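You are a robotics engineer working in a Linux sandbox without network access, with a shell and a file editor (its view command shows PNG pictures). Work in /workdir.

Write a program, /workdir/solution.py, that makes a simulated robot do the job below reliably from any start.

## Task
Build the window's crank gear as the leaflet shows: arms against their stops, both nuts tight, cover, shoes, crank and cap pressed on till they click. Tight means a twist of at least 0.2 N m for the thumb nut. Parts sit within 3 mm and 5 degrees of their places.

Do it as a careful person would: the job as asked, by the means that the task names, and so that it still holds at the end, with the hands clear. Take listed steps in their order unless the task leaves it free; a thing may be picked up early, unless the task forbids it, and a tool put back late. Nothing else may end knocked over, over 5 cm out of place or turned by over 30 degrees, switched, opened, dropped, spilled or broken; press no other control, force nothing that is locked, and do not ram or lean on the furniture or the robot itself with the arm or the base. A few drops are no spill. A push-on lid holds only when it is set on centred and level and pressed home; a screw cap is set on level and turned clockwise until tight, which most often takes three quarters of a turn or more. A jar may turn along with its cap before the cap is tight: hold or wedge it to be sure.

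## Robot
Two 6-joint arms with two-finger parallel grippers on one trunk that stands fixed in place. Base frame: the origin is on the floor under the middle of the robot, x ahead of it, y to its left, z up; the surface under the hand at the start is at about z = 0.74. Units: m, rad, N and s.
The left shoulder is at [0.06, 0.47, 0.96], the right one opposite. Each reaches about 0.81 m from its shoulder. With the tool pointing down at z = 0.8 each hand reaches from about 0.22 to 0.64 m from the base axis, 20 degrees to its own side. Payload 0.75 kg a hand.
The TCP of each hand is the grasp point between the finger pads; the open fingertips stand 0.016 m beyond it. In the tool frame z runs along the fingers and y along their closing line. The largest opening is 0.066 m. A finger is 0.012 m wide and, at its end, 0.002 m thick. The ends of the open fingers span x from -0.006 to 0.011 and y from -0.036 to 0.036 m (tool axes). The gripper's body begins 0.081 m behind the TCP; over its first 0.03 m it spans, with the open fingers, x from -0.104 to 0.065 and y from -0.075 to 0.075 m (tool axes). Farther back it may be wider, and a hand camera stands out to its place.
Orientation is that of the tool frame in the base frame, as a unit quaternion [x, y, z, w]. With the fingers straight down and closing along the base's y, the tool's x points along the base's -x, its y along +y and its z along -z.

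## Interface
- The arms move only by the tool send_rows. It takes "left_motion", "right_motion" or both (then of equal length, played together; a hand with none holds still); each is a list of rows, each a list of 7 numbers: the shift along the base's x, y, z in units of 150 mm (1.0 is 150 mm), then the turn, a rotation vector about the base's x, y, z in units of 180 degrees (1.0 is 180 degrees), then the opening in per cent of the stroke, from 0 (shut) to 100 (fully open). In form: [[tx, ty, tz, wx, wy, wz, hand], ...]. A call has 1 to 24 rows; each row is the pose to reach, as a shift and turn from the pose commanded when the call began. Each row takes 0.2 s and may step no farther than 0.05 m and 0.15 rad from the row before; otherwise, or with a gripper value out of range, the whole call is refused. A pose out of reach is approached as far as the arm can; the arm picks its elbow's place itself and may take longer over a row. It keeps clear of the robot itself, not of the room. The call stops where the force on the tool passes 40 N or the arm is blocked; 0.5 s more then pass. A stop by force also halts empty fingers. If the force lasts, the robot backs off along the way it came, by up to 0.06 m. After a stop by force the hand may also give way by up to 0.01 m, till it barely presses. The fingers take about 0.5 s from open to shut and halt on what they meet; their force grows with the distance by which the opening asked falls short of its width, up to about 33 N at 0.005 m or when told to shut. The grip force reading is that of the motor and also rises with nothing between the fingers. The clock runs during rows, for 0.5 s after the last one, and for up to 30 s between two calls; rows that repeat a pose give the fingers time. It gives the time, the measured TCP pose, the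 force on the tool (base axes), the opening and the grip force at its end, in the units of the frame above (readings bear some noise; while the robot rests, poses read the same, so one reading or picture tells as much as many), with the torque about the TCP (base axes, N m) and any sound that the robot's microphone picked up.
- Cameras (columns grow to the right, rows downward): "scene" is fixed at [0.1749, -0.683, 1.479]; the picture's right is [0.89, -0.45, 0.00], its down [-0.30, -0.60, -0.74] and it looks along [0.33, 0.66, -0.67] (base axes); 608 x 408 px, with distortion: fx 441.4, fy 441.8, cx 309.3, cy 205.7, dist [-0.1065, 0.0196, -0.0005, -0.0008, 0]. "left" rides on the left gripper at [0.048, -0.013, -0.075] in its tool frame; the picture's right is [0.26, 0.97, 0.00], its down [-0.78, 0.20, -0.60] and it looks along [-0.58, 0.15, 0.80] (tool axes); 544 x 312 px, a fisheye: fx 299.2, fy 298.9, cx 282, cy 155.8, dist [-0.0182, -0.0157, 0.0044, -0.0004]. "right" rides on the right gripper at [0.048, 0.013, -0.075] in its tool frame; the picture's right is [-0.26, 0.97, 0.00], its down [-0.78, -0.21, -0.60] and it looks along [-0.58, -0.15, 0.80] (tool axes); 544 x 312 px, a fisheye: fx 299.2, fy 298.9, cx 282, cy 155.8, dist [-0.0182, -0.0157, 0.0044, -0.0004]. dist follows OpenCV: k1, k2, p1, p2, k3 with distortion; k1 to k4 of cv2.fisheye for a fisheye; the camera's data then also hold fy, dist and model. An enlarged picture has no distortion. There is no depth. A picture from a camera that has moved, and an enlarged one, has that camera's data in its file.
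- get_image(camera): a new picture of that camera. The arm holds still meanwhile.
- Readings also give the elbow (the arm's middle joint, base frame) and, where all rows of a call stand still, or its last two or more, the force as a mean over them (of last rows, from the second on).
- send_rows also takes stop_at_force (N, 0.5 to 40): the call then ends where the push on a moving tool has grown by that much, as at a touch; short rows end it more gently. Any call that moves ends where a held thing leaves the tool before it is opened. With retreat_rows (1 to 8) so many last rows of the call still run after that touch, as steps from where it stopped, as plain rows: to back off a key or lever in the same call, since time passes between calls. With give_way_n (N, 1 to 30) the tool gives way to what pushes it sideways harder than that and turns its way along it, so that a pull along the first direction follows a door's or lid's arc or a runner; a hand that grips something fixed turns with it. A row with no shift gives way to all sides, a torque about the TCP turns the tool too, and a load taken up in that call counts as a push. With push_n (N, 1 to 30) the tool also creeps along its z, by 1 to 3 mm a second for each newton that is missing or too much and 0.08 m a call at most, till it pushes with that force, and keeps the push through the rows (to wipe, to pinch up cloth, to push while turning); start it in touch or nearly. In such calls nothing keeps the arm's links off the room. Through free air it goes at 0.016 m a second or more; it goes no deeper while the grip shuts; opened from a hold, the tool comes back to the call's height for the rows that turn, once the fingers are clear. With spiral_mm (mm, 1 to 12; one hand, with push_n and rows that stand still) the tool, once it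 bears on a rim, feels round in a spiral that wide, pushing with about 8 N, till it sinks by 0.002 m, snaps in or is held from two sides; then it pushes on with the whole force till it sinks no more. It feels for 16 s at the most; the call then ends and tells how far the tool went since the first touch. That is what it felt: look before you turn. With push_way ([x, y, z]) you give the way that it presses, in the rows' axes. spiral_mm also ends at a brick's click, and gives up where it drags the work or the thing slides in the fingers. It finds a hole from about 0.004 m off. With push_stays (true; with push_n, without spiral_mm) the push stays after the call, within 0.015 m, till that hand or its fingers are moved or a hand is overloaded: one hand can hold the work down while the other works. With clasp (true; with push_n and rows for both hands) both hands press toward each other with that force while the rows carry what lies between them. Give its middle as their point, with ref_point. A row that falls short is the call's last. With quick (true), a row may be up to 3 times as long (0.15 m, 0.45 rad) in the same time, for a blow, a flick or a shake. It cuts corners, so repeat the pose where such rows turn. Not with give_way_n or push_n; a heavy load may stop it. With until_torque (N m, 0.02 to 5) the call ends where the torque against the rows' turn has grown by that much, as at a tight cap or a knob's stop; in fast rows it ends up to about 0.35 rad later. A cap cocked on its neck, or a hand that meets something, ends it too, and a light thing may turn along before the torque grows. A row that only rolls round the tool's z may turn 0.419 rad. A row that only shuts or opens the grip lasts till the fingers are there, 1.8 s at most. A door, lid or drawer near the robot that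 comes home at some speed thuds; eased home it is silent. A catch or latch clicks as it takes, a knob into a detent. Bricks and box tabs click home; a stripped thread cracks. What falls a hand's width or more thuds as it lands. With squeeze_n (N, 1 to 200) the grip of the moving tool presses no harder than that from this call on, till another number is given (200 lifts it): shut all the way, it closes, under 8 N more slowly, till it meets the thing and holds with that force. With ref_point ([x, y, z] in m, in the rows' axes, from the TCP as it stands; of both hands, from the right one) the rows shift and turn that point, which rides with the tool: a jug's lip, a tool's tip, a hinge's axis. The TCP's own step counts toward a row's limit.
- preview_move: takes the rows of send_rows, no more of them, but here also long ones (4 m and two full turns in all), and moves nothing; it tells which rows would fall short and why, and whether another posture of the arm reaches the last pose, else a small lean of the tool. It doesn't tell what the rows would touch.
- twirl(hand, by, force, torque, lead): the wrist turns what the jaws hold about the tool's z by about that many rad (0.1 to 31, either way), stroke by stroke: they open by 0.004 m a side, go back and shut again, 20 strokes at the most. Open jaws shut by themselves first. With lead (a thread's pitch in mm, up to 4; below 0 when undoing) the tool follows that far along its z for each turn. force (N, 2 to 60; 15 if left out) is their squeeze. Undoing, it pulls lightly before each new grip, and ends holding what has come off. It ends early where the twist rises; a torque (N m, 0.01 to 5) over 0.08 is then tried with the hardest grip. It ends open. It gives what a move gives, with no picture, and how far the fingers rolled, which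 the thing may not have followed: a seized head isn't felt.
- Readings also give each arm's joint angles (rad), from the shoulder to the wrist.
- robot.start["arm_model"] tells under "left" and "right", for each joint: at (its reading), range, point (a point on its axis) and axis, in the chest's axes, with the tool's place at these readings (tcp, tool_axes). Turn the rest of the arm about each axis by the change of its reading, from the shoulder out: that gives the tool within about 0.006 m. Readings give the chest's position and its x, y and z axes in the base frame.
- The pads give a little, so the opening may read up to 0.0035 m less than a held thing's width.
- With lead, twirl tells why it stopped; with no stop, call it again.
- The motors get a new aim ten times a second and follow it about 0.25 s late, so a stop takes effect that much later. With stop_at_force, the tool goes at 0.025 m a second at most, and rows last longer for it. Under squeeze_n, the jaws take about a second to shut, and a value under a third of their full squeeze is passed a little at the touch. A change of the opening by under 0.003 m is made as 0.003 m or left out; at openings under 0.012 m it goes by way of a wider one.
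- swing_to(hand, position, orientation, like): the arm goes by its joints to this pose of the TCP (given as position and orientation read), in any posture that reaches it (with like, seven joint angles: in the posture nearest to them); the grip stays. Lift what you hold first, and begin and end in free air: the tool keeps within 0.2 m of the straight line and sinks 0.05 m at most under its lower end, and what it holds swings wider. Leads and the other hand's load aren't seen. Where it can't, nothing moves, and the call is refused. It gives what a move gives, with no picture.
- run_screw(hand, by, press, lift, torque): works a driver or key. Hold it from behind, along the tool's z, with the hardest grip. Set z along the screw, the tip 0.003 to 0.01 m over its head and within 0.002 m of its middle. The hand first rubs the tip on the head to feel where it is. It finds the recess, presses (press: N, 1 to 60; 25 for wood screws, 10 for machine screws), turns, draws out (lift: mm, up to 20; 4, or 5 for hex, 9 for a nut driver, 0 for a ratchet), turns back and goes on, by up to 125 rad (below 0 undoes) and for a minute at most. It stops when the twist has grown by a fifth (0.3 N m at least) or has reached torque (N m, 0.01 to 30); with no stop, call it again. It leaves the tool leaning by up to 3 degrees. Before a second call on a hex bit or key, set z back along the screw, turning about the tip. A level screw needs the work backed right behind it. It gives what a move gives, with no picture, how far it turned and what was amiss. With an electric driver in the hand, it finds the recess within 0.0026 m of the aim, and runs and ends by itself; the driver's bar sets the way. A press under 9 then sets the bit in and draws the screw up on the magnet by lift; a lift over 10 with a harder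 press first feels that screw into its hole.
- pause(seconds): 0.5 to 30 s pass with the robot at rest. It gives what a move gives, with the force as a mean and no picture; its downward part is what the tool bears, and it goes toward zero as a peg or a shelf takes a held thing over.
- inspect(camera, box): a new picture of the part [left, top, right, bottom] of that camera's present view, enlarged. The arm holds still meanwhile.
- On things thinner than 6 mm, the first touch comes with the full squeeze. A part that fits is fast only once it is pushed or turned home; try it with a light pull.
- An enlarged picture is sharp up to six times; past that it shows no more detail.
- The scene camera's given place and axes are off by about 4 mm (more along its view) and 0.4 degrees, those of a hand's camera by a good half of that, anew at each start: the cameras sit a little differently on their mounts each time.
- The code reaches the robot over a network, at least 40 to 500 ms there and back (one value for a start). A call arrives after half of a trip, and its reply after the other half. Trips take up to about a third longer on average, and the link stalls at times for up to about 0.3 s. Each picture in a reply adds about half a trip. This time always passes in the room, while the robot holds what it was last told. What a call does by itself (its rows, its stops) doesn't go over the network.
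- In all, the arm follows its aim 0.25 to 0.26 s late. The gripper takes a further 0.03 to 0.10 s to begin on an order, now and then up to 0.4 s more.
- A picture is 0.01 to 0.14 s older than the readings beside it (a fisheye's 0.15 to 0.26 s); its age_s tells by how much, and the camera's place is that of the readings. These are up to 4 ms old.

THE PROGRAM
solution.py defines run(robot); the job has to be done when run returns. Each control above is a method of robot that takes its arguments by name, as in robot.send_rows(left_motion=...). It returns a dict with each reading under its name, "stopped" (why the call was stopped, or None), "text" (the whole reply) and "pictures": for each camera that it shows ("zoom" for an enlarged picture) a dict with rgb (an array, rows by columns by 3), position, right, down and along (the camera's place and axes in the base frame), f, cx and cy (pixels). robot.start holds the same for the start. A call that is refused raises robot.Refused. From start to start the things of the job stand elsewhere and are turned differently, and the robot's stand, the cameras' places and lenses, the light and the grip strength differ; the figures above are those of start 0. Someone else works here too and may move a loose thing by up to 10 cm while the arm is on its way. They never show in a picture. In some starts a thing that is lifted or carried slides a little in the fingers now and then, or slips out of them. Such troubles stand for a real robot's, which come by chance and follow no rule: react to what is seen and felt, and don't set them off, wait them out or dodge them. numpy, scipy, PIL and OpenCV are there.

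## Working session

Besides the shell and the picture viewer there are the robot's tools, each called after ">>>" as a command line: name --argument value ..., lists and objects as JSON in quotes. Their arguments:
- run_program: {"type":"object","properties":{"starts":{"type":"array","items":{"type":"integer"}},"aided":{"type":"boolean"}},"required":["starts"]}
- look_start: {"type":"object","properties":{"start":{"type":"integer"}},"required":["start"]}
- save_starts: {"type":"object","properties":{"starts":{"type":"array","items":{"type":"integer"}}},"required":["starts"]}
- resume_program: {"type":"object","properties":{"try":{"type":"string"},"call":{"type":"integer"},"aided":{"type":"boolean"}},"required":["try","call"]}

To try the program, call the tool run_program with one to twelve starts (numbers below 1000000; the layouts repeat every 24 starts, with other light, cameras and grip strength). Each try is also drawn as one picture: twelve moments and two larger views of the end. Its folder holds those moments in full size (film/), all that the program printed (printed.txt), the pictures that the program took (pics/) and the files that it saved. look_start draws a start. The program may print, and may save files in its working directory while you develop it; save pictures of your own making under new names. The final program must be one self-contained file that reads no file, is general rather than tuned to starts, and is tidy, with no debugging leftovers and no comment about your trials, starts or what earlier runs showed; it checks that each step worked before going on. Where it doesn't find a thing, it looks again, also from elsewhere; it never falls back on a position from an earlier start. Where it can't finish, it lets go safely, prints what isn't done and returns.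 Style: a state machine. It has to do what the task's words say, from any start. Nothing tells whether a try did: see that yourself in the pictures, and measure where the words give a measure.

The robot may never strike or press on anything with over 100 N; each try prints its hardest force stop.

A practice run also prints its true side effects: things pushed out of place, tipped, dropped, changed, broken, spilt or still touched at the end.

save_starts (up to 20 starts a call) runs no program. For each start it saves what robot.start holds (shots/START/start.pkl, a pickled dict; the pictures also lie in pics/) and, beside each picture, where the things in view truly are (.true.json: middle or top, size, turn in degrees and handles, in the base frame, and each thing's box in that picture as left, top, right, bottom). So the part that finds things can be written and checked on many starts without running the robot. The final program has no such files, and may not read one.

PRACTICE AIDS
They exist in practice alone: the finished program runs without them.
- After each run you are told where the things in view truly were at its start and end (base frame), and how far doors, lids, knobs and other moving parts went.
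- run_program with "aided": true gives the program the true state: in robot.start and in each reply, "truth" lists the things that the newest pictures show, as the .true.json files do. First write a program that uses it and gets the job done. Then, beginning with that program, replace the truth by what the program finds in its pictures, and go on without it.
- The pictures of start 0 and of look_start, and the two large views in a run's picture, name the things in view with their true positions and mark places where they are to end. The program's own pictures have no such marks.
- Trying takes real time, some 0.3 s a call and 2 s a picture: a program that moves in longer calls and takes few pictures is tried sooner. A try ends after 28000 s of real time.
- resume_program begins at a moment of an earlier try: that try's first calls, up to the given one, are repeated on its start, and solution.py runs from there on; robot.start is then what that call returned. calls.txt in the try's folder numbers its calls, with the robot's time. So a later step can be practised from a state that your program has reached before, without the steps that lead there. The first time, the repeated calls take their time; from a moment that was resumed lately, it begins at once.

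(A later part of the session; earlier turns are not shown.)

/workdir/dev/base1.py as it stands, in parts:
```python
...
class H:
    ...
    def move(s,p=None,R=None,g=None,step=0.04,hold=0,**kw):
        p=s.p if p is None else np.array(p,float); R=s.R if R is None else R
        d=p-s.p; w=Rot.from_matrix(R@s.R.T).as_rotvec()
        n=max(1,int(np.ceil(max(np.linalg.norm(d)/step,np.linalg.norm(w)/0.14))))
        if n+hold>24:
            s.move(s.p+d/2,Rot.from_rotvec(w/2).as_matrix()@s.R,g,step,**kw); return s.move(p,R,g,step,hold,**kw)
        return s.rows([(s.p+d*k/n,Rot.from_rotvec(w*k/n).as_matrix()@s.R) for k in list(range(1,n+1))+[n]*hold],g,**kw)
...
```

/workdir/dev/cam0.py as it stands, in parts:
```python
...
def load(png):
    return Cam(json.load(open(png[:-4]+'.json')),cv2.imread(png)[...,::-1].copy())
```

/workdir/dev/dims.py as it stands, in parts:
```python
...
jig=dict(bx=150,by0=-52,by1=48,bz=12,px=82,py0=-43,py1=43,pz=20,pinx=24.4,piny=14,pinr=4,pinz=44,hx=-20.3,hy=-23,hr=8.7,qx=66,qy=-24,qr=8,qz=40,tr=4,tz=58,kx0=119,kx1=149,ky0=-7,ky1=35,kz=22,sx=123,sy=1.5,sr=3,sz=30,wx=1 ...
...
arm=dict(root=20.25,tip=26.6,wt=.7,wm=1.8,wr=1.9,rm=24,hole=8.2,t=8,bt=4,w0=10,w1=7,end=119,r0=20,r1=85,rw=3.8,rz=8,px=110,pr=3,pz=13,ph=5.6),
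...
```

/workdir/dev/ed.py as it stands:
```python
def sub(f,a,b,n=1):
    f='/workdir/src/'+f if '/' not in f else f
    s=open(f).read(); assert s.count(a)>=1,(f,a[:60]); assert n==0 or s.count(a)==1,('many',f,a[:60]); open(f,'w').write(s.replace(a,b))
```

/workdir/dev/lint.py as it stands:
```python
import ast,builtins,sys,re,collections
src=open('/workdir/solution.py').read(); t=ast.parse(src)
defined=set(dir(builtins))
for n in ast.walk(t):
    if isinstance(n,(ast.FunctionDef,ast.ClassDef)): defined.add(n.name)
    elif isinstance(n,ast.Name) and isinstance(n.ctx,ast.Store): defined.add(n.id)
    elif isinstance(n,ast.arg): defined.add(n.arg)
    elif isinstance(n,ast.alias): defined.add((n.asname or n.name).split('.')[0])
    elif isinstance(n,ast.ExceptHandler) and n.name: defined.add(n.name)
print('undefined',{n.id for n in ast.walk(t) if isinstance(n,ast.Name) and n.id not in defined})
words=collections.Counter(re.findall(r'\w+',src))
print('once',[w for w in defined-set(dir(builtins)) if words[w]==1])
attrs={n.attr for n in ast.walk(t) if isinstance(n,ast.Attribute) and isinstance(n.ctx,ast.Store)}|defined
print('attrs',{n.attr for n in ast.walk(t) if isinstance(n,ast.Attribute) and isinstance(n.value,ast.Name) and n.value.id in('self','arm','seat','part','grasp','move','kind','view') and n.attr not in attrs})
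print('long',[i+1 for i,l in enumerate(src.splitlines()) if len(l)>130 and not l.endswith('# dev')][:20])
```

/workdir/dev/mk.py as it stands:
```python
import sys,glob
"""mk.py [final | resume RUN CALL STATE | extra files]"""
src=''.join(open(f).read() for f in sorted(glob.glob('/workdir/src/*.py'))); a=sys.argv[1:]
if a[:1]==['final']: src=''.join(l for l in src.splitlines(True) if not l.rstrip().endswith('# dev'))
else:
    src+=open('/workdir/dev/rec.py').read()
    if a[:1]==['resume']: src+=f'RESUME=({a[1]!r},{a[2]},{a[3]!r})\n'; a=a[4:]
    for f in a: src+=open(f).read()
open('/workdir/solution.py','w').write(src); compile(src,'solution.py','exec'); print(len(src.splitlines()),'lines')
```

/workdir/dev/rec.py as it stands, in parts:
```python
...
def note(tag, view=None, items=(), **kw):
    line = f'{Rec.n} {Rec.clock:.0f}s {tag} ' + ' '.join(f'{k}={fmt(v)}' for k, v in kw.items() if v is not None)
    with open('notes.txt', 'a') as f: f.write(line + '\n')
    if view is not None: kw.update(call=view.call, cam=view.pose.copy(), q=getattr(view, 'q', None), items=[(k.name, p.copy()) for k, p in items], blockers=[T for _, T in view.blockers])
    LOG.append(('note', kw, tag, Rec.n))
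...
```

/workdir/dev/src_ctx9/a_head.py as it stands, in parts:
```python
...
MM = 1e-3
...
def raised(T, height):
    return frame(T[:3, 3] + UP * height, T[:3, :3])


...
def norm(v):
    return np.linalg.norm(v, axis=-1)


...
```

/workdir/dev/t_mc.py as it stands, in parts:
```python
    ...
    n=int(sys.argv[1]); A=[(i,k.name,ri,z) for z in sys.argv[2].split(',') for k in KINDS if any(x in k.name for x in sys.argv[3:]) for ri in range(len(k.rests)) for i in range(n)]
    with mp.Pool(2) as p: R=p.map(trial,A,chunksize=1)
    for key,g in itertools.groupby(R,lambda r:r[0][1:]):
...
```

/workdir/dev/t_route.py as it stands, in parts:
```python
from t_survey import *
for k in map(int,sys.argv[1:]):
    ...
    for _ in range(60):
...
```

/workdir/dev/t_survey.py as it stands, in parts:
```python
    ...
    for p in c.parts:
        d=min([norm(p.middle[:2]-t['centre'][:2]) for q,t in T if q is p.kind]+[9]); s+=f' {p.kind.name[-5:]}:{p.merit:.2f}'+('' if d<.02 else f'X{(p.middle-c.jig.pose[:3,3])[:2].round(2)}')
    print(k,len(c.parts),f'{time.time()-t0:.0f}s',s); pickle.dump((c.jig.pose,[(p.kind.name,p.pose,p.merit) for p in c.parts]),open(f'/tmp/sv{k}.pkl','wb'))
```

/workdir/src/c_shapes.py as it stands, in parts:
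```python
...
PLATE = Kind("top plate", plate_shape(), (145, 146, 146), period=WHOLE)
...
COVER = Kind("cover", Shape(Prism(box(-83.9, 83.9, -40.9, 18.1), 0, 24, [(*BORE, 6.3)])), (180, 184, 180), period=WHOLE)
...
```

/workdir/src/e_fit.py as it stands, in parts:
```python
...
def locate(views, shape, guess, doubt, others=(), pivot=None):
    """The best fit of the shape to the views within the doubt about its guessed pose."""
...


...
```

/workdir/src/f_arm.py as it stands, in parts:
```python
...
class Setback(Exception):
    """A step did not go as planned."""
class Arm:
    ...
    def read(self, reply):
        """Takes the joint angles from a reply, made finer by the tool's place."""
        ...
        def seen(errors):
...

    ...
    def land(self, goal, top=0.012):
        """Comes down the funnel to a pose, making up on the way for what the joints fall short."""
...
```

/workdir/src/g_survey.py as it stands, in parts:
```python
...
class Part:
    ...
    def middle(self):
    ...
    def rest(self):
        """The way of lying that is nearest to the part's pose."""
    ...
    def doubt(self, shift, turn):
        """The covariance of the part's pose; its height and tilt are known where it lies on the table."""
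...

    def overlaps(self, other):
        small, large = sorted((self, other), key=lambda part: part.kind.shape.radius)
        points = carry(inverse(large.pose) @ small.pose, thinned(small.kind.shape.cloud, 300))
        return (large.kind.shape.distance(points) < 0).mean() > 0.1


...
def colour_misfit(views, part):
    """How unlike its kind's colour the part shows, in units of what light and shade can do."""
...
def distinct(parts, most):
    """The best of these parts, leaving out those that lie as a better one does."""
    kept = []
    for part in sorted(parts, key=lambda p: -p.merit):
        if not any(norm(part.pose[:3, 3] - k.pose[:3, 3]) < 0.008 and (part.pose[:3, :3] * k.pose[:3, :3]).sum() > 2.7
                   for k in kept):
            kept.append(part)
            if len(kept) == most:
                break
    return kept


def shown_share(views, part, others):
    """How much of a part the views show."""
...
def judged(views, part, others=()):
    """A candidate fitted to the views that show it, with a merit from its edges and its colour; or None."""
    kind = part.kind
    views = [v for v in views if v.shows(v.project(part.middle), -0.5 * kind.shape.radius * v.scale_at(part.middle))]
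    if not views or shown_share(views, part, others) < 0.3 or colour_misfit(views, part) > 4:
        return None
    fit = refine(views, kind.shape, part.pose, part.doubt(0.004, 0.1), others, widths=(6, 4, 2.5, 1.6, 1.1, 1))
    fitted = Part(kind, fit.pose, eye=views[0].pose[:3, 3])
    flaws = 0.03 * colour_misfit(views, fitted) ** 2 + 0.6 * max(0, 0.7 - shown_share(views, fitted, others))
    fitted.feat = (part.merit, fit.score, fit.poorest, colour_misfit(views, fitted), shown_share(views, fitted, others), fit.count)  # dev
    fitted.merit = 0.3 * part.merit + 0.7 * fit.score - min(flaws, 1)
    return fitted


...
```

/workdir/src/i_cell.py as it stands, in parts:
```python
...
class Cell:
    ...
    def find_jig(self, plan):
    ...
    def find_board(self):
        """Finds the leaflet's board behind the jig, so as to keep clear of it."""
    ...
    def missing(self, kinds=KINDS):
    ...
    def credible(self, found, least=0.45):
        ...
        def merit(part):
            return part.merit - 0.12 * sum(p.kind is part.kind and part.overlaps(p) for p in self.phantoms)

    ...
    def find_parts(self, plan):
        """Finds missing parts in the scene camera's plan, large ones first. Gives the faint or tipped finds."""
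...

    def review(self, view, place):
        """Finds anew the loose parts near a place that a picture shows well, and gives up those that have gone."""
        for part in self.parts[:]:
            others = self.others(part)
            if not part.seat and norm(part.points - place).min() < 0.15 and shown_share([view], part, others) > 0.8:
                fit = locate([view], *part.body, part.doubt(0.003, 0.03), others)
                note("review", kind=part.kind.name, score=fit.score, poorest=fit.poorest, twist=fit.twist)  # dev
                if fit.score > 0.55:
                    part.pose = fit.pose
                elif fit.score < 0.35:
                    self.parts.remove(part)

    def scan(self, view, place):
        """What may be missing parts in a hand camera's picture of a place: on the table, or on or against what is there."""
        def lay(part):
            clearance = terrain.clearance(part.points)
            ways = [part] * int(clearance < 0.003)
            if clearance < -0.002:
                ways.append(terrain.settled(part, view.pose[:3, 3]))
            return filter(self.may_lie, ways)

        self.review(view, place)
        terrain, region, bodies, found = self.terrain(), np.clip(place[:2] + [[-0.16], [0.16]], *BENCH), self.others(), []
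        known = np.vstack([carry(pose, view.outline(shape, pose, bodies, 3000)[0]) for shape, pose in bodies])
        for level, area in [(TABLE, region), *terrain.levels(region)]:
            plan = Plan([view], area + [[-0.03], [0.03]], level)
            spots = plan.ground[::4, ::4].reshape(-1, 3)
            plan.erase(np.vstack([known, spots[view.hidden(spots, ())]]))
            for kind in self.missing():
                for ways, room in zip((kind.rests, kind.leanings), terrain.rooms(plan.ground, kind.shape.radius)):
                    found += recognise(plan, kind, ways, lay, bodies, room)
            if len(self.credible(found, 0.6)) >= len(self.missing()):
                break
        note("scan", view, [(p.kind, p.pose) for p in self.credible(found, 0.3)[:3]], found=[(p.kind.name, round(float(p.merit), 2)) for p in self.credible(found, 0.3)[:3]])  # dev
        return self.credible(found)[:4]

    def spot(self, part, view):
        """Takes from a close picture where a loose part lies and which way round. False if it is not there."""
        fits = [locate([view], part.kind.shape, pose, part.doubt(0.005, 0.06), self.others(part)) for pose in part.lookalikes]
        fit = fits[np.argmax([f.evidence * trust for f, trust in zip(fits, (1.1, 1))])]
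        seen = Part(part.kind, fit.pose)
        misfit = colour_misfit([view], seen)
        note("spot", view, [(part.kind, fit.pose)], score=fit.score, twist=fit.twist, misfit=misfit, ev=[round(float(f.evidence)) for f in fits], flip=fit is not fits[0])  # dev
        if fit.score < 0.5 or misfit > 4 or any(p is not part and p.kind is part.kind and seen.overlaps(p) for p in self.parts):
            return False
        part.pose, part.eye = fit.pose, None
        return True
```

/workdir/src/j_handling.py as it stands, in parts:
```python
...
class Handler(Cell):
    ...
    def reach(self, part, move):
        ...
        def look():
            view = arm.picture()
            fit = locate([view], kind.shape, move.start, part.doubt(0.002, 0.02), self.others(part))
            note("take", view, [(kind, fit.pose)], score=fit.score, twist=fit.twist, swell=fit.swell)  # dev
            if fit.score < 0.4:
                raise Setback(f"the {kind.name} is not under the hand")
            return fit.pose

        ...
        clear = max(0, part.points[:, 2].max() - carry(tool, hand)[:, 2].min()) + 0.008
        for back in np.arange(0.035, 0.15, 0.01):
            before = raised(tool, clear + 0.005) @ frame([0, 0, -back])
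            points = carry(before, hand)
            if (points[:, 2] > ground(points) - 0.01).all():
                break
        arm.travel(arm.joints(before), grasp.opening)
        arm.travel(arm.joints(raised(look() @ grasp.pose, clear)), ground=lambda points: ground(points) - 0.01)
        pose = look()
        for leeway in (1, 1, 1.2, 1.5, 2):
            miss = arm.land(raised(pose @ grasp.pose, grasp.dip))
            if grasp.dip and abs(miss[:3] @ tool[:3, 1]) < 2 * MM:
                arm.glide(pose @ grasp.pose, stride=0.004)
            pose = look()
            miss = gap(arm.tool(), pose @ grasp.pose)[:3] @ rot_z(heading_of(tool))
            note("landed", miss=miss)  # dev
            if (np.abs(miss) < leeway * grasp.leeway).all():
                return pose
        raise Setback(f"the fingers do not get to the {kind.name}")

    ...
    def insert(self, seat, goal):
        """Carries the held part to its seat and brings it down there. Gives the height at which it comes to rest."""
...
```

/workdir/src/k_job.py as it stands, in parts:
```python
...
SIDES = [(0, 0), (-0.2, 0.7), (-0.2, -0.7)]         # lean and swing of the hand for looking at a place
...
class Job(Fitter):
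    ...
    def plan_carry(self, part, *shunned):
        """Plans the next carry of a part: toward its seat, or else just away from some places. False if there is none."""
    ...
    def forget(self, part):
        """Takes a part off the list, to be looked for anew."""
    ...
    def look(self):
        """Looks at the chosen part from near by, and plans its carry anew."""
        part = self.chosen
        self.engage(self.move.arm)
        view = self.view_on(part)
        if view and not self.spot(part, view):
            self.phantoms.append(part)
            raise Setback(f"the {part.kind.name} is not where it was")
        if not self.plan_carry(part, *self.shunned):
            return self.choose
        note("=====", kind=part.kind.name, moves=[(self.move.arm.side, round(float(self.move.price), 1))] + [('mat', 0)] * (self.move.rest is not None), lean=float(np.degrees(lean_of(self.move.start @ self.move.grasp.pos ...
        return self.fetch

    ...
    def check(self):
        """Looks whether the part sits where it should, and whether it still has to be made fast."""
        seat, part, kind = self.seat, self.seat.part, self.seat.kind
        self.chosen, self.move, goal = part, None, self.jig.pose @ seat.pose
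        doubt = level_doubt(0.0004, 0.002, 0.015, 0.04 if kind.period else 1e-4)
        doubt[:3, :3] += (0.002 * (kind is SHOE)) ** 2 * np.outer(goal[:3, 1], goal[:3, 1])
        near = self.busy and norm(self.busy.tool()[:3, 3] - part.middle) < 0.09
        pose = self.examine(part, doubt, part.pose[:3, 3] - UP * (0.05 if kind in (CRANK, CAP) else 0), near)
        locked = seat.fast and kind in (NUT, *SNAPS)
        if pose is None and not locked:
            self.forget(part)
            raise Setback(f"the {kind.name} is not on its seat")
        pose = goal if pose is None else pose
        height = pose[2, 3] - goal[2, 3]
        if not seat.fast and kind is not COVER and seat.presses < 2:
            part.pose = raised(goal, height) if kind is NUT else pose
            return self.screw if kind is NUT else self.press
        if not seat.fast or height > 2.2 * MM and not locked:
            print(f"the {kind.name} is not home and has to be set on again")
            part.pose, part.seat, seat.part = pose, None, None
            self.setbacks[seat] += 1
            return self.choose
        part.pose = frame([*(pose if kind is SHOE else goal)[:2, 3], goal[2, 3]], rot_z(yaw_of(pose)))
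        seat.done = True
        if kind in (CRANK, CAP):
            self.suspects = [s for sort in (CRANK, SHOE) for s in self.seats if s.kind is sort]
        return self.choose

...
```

```bash
cd /workdir/dev; cat > a_tmp.py <<'E'
from ed import sub
import pickle
R=pickle.load(open('/tmp/spots.pkl','rb'))
print(sorted((round(r[5]/r[4],2),r[2],r[7]) for r in R if r[7]<8)[:8])
sub('g_survey.py','''    fitted.feat = (part.merit, fit.score, fit.poorest, colour_misfit(views, fitted), shown_share(views, fitted, others), fit.count)  # dev
    fitted.merit = 0.3 * part.merit + 0.7 * fit.score - min(flaws, 1)''','''    fitted.merit = 0.3 * part.merit + 0.35 * (fit.score + fit.poorest) - min(flaws, 1)''')
sub('g_survey.py','''    def overlaps(self, other):''','''    def resembles(self, other):
        """Whether another part is of the same kind and lies nearly as this one does."""
        return (self.kind is other.kind and norm(self.middle - other.middle) < 0.008
                and ((self.pose @ self.kind.turns)[:, :3, :3] * other.pose[:3, :3]).sum((1, 2)).max() > 2.7)

    def overlaps(self, other):''')
sub('g_survey.py','''        if not any(norm(part.pose[:3, 3] - k.pose[:3, 3]) < 0.008 and (part.pose[:3, :3] * k.pose[:3, :3]).sum() > 2.7
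                   for k in kept):
''','''        if not any(map(part.resembles, kept)):
''')
sub('i_cell.py','''            return part.merit - 0.12 * sum(p.kind is part.kind and part.overlaps(p) for p in self.phantoms)''',
'''            return part.merit - sum(0.1 * part.resembles(p) + 0.04 * part.overlaps(p) for p in self.phantoms if p.kind is part.kind)''')
sub('i_cell.py','''    def review(self, view, place):
        """Finds anew the loose parts near a place that a picture shows well, and gives up those that have gone."""
        for part in self.parts[:]:
            others = self.others(part)
            if not part.seat and norm(part.points - place).min() < 0.15 and shown_share([view], part, others) > 0.8:
                fit = locate([view], *part.body, part.doubt(0.003, 0.03), others)
                note("review", kind=part.kind.name, score=fit.score, poorest=fit.poorest, twist=fit.twist)  # dev
                if fit.score > 0.55:
                    part.pose = fit.pose
                elif fit.score < 0.35:
                    self.parts.remove(part)
''','''    def review(self, view, place, *without):
        """Finds anew the loose parts near a place that a picture shows well. Gives those that have gone."""
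        gone = []
        for part in (p for p in self.parts if not p.seat and p not in without and norm(p.points - place).min() < 0.12):
            others = self.others(part)
            if shown_share([view], part, others) > (0.6 if part.kind in (COVER, PLATE) else 0.8):
                fit = locate([view], *part.body, part.doubt(0.004, 0.04), others)
                note("review", view, [(part.kind, fit.pose)], kind=part.kind.name, score=fit.score, poorest=fit.poorest, twist=fit.twist)  # dev
                if fit.score > 0.55:
                    part.pose = fit.pose
                elif fit.score < 0.44:
                    gone.append(part)
        return gone
''')
sub('i_cell.py','''        self.review(view, place)
        terrain''','''        for part in self.review(view, place):
            self.parts.remove(part)
        terrain''')
sub('i_cell.py','''        if fit.score < 0.5 or misfit > 4 or any(p is not part and p.kind is part.kind and seen.overlaps(p) for p in self.parts):
            return False
''','''        twin = any(p is not part and p.kind is part.kind and seen.overlaps(p) for p in self.parts)
        if fit.score < 0.5 or fit.poorest < 0.66 * fit.score or misfit > 4 or twin:
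            return False
''')
sub('i_cell.py','score=fit.score, twist=fit.twist, misfit=misfit, ev=','score=fit.score, poorest=fit.poorest, twist=fit.twist, misfit=misfit, ev=')
sub('k_job.py','''        if not self.plan_carry(part, *self.shunned):
            return self.choose
''','''        gone = self.review(view, part.middle, part) if view else []
        for other in gone:
            self.forget(other)
        self.setbacks[self.seat] += 0.4 * len(gone)
        if gone or not self.plan_carry(part, *self.shunned):
            return self.choose
''')
sub('j_handling.py','''            if fit.score < 0.4:
                raise Setback(f"the {kind.name} is not under the hand")''','''            if fit.score < 0.4:
                self.phantoms.append(part)
                raise Setback(f"the {kind.name} is not under the hand")''')
sub('j_handling.py','''        pose = look()
        for leeway in (1, 1, 1.2, 1.5, 2):
            miss = arm.land(raised(pose @ grasp.pose, grasp.dip))
''','''        pose, blocked = look(), 0
        for leeway in (1, 1, 1.2, 1.5, 2):
            miss = arm.land(raised(pose @ grasp.pose, grasp.dip))
            blocked += miss[2] > 5 * MM
            if blocked == 2:
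                break
''')
sub('k_job.py','''            self.forget(part)
        if arm:
''','''            self.forget(part)
            if move and move.rest is not None:
                self.leads.insert(1, (move.rest[:3, 3], *SIDES[0]))
        if arm:
''')
E
python a_tmp.py; cp /tmp/sv3.pkl /tmp/sv3.bak; (python t_survey.py 0 1 2 3 4 5 | cut -c1-330 > /tmp/o1 &  python t_survey.py 6 7 8 9 10 | cut -c1-330 > /tmp/o2; wait); cat /tmp/o1 /tmp/o2
```

```text
[(0.8, 'bearing', 2), (0.83, 'bearing', 1), (0.85, 'bearing', 1), (0.87, 'bearing', 1), (0.87, 'bearing', 3), (0.87, 'bearing', 4), (0.87, 'bushing', 5), (0.87, 'spacer ring', 1)]Traceback (most recent call last):
  File "/workdir/dev/t_survey.py", line 16, in <module>
    t0=time.time(); plan=Plan(tiles(k),BENCH); T=truth(k); c=Cell(Stub(k)); c.find_jig(plan); leads=c.find_parts(plan); s=str([(q.name,[round(float(min(norm(l[:2]-t["centre"][:2]) for l in leads)),2) for r,t in T if r is q]) for q in c.missing()])
                                                                                                    ~~~~~~~~~~~~^^^^^^
  File "/workdir/src/i_cell.py", line 146, in find_parts
    for part in recognise(plan, kind, kind.rests[:None if kind is CRANK else ways], lay)]
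                ~~~~~~~~~^^^^^^^^^^^^^^^^^^^^^^^^^^^^^^^^^^^^^^^^^^^^^^^^^^^^^^^^^^^^^^^
  File "/workdir/src/g_survey.py", line 195, in recognise
    found += itertools.islice(filter(None, (judged(plan.views, part, others) for part in laid)), 15)
  File "/workdir/src/g_survey.py", line 195, in <genexpr>
    found += itertools.islice(filter(None, (judged(plan.views, part, others) for part in laid)), 15)
                                                                                         ^^^^
  File "/workdir/src/g_survey.py", line 194, in <genexpr>
    laid = (part for candidate in plan.candidates(kind, rest, room) for part in lay(candidate))
                                                                                ~~~^^^^^^^^^^^
  File "/workdir/src/i_cell.py", line 140, in lay
    return [part] if self.may_lie(part) else []
                     ~~~~~~~~~~~~^^^^^^
  File "/workdir/src/i_cell.py", line 121, in may_lie
    (x, y, _), (u, v, _) = (carry(inverse(pose), part.middle) for pose in (self.jig.pose, self.board))
    ^^^^^^^^^^^^^^^^^^^^
  File "/workdir/src/i_cell.py", line 121, in <genexpr>
    (x, y, _), (u, v, _) = (carry(inverse(pose), part.middle) for pose in (self.jig.pose, self.board))
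                                  ~~~~~~~^^^^^^
  File "/workdir/src/a_head.py", line 49, in inverse
    return frame(-T[:3, :3].T @ T[:3, 3], T[:3, :3].T)
                  ~^^^^^^^^
TypeError: 'NoneType' object is not subscriptable
Traceback (most recent call last):
  File "/workdir/dev/t_survey.py", line 16, in <module>
    t0=time.time(); plan=Plan(tiles(k),BENCH); T=truth(k); c=Cell(Stub(k)); c.find_jig(plan); leads=c.find_parts(plan); s=str([(q.name,[round(float(min(norm(l[:2]-t["centre"][:2]) for l in leads)),2) for r,t in T if r is q]) for q in c.missing()])
                                                                                                    ~~~~~~~~~~~~^^^^^^
  File "/workdir/src/i_cell.py", line 146, in find_parts
    for part in recognise(plan, kind, kind.rests[:None if kind is CRANK else ways], lay)]
                ~~~~~~~~~^^^^^^^^^^^^^^^^^^^^^^^^^^^^^^^^^^^^^^^^^^^^^^^^^^^^^^^^^^^^^^^
  File "/workdir/src/g_survey.py", line 195, in recognise
    found += itertools.islice(filter(None, (judged(plan.views, part, others) for part in laid)), 15)
  File "/workdir/src/g_survey.py", line 195, in <genexpr>
    found += itertools.islice(filter(None, (judged(plan.views, part, others) for part in laid)), 15)
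                                                                                         ^^^^
  File "/workdir/src/g_survey.py", line 194, in <genexpr>
    laid = (part for candidate in plan.candidates(kind, rest, room) for part in lay(candidate))
                                                                                ~~~^^^^^^^^^^^
  File "/workdir/src/i_cell.py", line 140, in lay
    return [part] if self.may_lie(part) else []
                     ~~~~~~~~~~~~^^^^^^
  File "/workdir/src/i_cell.py", line 121, in may_lie
    (x, y, _), (u, v, _) = (carry(inverse(pose), part.middle) for pose in (self.jig.pose, self.board))
    ^^^^^^^^^^^^^^^^^^^^
  File "/workdir/src/i_cell.py", line 121, in <genexpr>
    (x, y, _), (u, v, _) = (carry(inverse(pose), part.middle) for pose in (self.jig.pose, self.board))
                                  ~~~~~~~^^^^^^
  File "/workdir/src/a_head.py", line 49, in inverse
    return frame(-T[:3, :3].T @ T[:3, 3], T[:3, :3].T)
                  ~^^^^^^^^
TypeError: 'NoneType' object is not subscriptable
```

```bash
cd /workdir/dev; python - <<'E'
s=open('t_survey.py').read()
s=s.replace("c.find_jig(plan); leads=c.find_parts(plan); s=str([(q.name,[round(float(min(norm(l[:2]-t[\"centre\"][:2]) for l in leads)),2) for r,t in T if r is q]) for q in c.missing()])","c.find_jig(plan); c.robot.get_image=lambda camera:c.robot.start; c.find_board(); leads=c.find_parts(plan); s=f'jig{c.jig.merit:.2f} '+str([(q.name,[round(float(min([norm(l.middle[:2]-t['centre'][:2]) for l in leads] or [9])),2) for r,t in T if r is q]) for q in c.missing()])")
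s=s.replace("s+=f' {p.kind.name[-5:]}:{p.merit:.2f}'","s+=f' {p.kind.name[-3:]}{p.merit*100:.0f}'")
open('t_survey.py','w').write(s)
E
(python t_survey.py 0 1 2 3 4 5 2>&1| cut -c1-330 > /tmp/o1 &  python t_survey.py 6 7 8 9 10 2>&1| cut -c1-330 > /tmp/o2; wait); cat /tmp/o1 /tmp/o2 | tail -20
```

```text
0 17 44s jig0.00 [] ate81 ver79 arm77 arm72 dle65 ank60 lar87 ing86 ing85 hoe84 nut82 ing79 hoe79 nut78 ing78 ing76 cap67X[-0.06  0.17]
1 17 48s jig0.00 [] ver85 ate85 arm78 ank75 arm73 dle67 lar87 hoe86 ing86 ing83 nut82 ing82 ing81 hoe78 nut76 ing72 cap68X[-0.08  0.15]
2 16 47s jig0.00 [('cap', [])] ate87 ver83 arm76 arm75 ank68 dle68 lar89 hoe87 nut86 ing86 hoe86 nut85 ing84 ing83 ing82 ing81
3 15 37s jig0.00 [('spacer ring', [0.12, 0.0]), ('cap', [])] ver84 ate82 arm77 arm74 dle69 ank66 hoe89 lar88 ing86 ing86 hoe85 nut85 ing84 nut84 ing81
4 16 26s jig0.00 [('cap', [])] ver86 ate83 dle72 ank71 arm70 arm69 ing84 ing83 ing81 hoe79 nut74 lar74 hoe72 ing72 ing70 nut67
5 17 40s jig0.00 [] ate86 ver85 arm76 arm75 ank68 dle66 lar88 ing86 ing86 nut83 ing81 nut80 hoe79 hoe78 ing77 ing76 cap70X[-0.04  0.19]
6 17 42s jig0.00 [] ate85 ver84 arm75 arm75 dle69 ank64 lar89 ing85 nut84 hoe84 nut83 ing83 ing81 ing80 hoe80 ing79 cap67X[-0.16  0.11]
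7 16 51s jig0.00 [('cap', [])] ver89 ate86 ank75 arm66 dle65 arm58 lar89 ing88 ing87 nut83 nut83 ing82 hoe80 ing79 ing78 hoe78
8 17 36s jig0.00 [] ver89 ate86 arm78 ank77 arm75 dle69 ing87 ing85 nut82 hoe79 lar78 ing75 ing74 ing73 hoe72 nut67 cap67X[-0.09  0.07]
9 16 29s jig0.00 [('collar', [0.01])] ver89 ate81 ank72 dle66 arm64 arm61 ing86 ing85 nut83 ing83 hoe82 nut81 ing80 hoe79 ing78 cap69X[-0.08  0.01]
10 16 28s jig0.00 [('cap', [])] ver79 ate77 arm71 arm69 ank67 dle60 lar86 ing86 nut83 ing83 nut82 hoe80 hoe80 ing80 ing79 ing76
```

```bash
cd /workdir/dev; (python t_route.py 0 1 2 3 4 5 2>&1| cut -c1-330 > /tmp/o1 &  python t_route.py 6 7 8 9 10 2>&1| cut -c1-330 > /tmp/o2; wait); cat /tmp/o1 /tmp/o2 | tail -30; cd ..; python dev/mk.py final; python dev/lint.py | head -30
```

```text
0 [ 0.53 -0.03] 62s  ring:l3 hing:l3 hing:r3  arm:r1>  arm:l5  arm:r2 ring:r3 ring:r2 ndle:l4 late:r2  nut:l1  nut:r2 llar:l3 over:r3 shoe:r1> shoe:l2 shoe:r2 rank:l7 cap:l2
1 [0.53 0.07] 78s  ring:l1 hing:l2 hing:l2  arm:l6  arm:l1 ring:r1> ring:l2 ring:r1> ring:l2 ndle:l0 late:l4  nut:l1  nut:l0 llar:l2 over:l1 shoe:r2 shoe:l5 rank:l3> rank:l8> rank:l1 cap:l1
2 [ 0.54 -0.04] 67s  ring:r2 hing:l5 hing:r3  arm:r2>  arm:l7  arm:r3 ring:r6 ring:r2 ndle:l2 late:r2  nut:l1  nut:r1 llar:l3 over:r3 shoe:r1> shoe:l2 shoe:r1 rank:l11> rank:l2 <no cap is to be seen>
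3 [ 0.54 -0.03] 63s  ring:r1 hing:l3 hing:r3  arm:r2>  arm:l4  arm:r3 ring:r3 <no spacer ring is to be seen> ndle:l2 late:r5  nut:l1  nut:r1 llar:l2 over:r3 shoe:r2> shoe:l2 shoe:r1 rank:l5> rank:l9> rank:l2 <no cap is to be seen>
4 [ 0.54 -0.09] 50s  ring:r1 hing:r2 hing:r2  arm:r7  arm:r1 ring:r2 ring:r3 ndle:l4 late:r4  nut:r1  nut:r1 llar:r1 over:r1 shoe:r0> shoe:l3 shoe:r1 rank:r5 <no cap is to be seen>
5 [0.59 0.07] 66s  ring:l1 hing:l3 hing:l3  arm:l9  arm:r1>  arm:l4 ring:l3 ring:r2> ring:l3 ndle:l7 late:l8  nut:l2  nut:l1 llar:l1 over:l5 shoe:r4 shoe:r3> shoe:l1 rank:l14> rank:l1 cap:l1
6 [0.49 0.01] 64s  ring:r1 hing:r3 hing:l3  arm:r2  arm:r2>  arm:l3 ring:r3 ring:r3 ndle:l1 late:l2> late:l4  nut:r1  nut:l1 llar:l1 over:l1 shoe:r1> shoe:l2 shoe:r1 rank:l9> rank:l1 cap:l1
7 [0.53 0.06] 84s  ring:l7! ring:l0 hing:l2 hing:l2  arm:r7  arm:r0>  arm:l2 ring:r5 ring:l2 ndle:l0 late:l5  nut:l1  nut:l0 llar:l1 over:l2 shoe:r3 shoe:r0> shoe:l1 rank:l3> rank:l8> rank:l1 <no cap is to be seen>
8 [0.53 0.06] 97s  ring:r4 hing:l3 hing:l2  arm:r7  arm:r0>  arm:l2 ring:r5 ring:r0> ring:l2 ndle:l0 late:l5  nut:l1  nut:l0 llar:l1 over:l2 shoe:r1> shoe:l2 shoe:r4 rank:l4> rank:r9> rank:l1 cap:l1
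9 [0.55 0.06] 85s  ring:r1> ring:l1 hing:l5 hing:l2  arm:r9  arm:r0>  arm:l2 ring:r6 ring:l4 ndle:l0 late:l6  nut:l2  nut:l0 <no collar is to be seen> over:l2 shoe:r2 shoe:r2> shoe:l2 rank:l3> rank:l8> rank:l1 cap:l1
10 [ 0.53 -0.03] 46s  ring:r1 hing:r2 hing:r2  arm:r1>  arm:l8  arm:r2 ring:r3 ring:r3 ndle:r0 late:r1  nut:l1  nut:r1 llar:l2 over:r3 shoe:r2 shoe:r0> shoe:l2 rank:l4 <no cap is to be seen>
2354 lines
undefined set()
once []
attrs set()
long [359, 637, 1580, 2101, 2205]
```

```bash
cd /workdir; python dev/mk.py; cp -r src dev/src_ctx11a; cd dev; sed -i 's/with mp.Pool(2) as p: R=p.map(trial,A,chunksize=1)/with mp.Pool(int(os.environ.get("NP",2))) as p: R=p.map(trial,A,chunksize=1)/' t_mc.py; NP=1 nohup nice -n 19 python t_mc.py 3 front,side bearing bushing arm ring spindle nut collar shoe cap crank plate > /tmp/mc.txt 2>&1 &
sleep 1
```

```text
2445 lines
```

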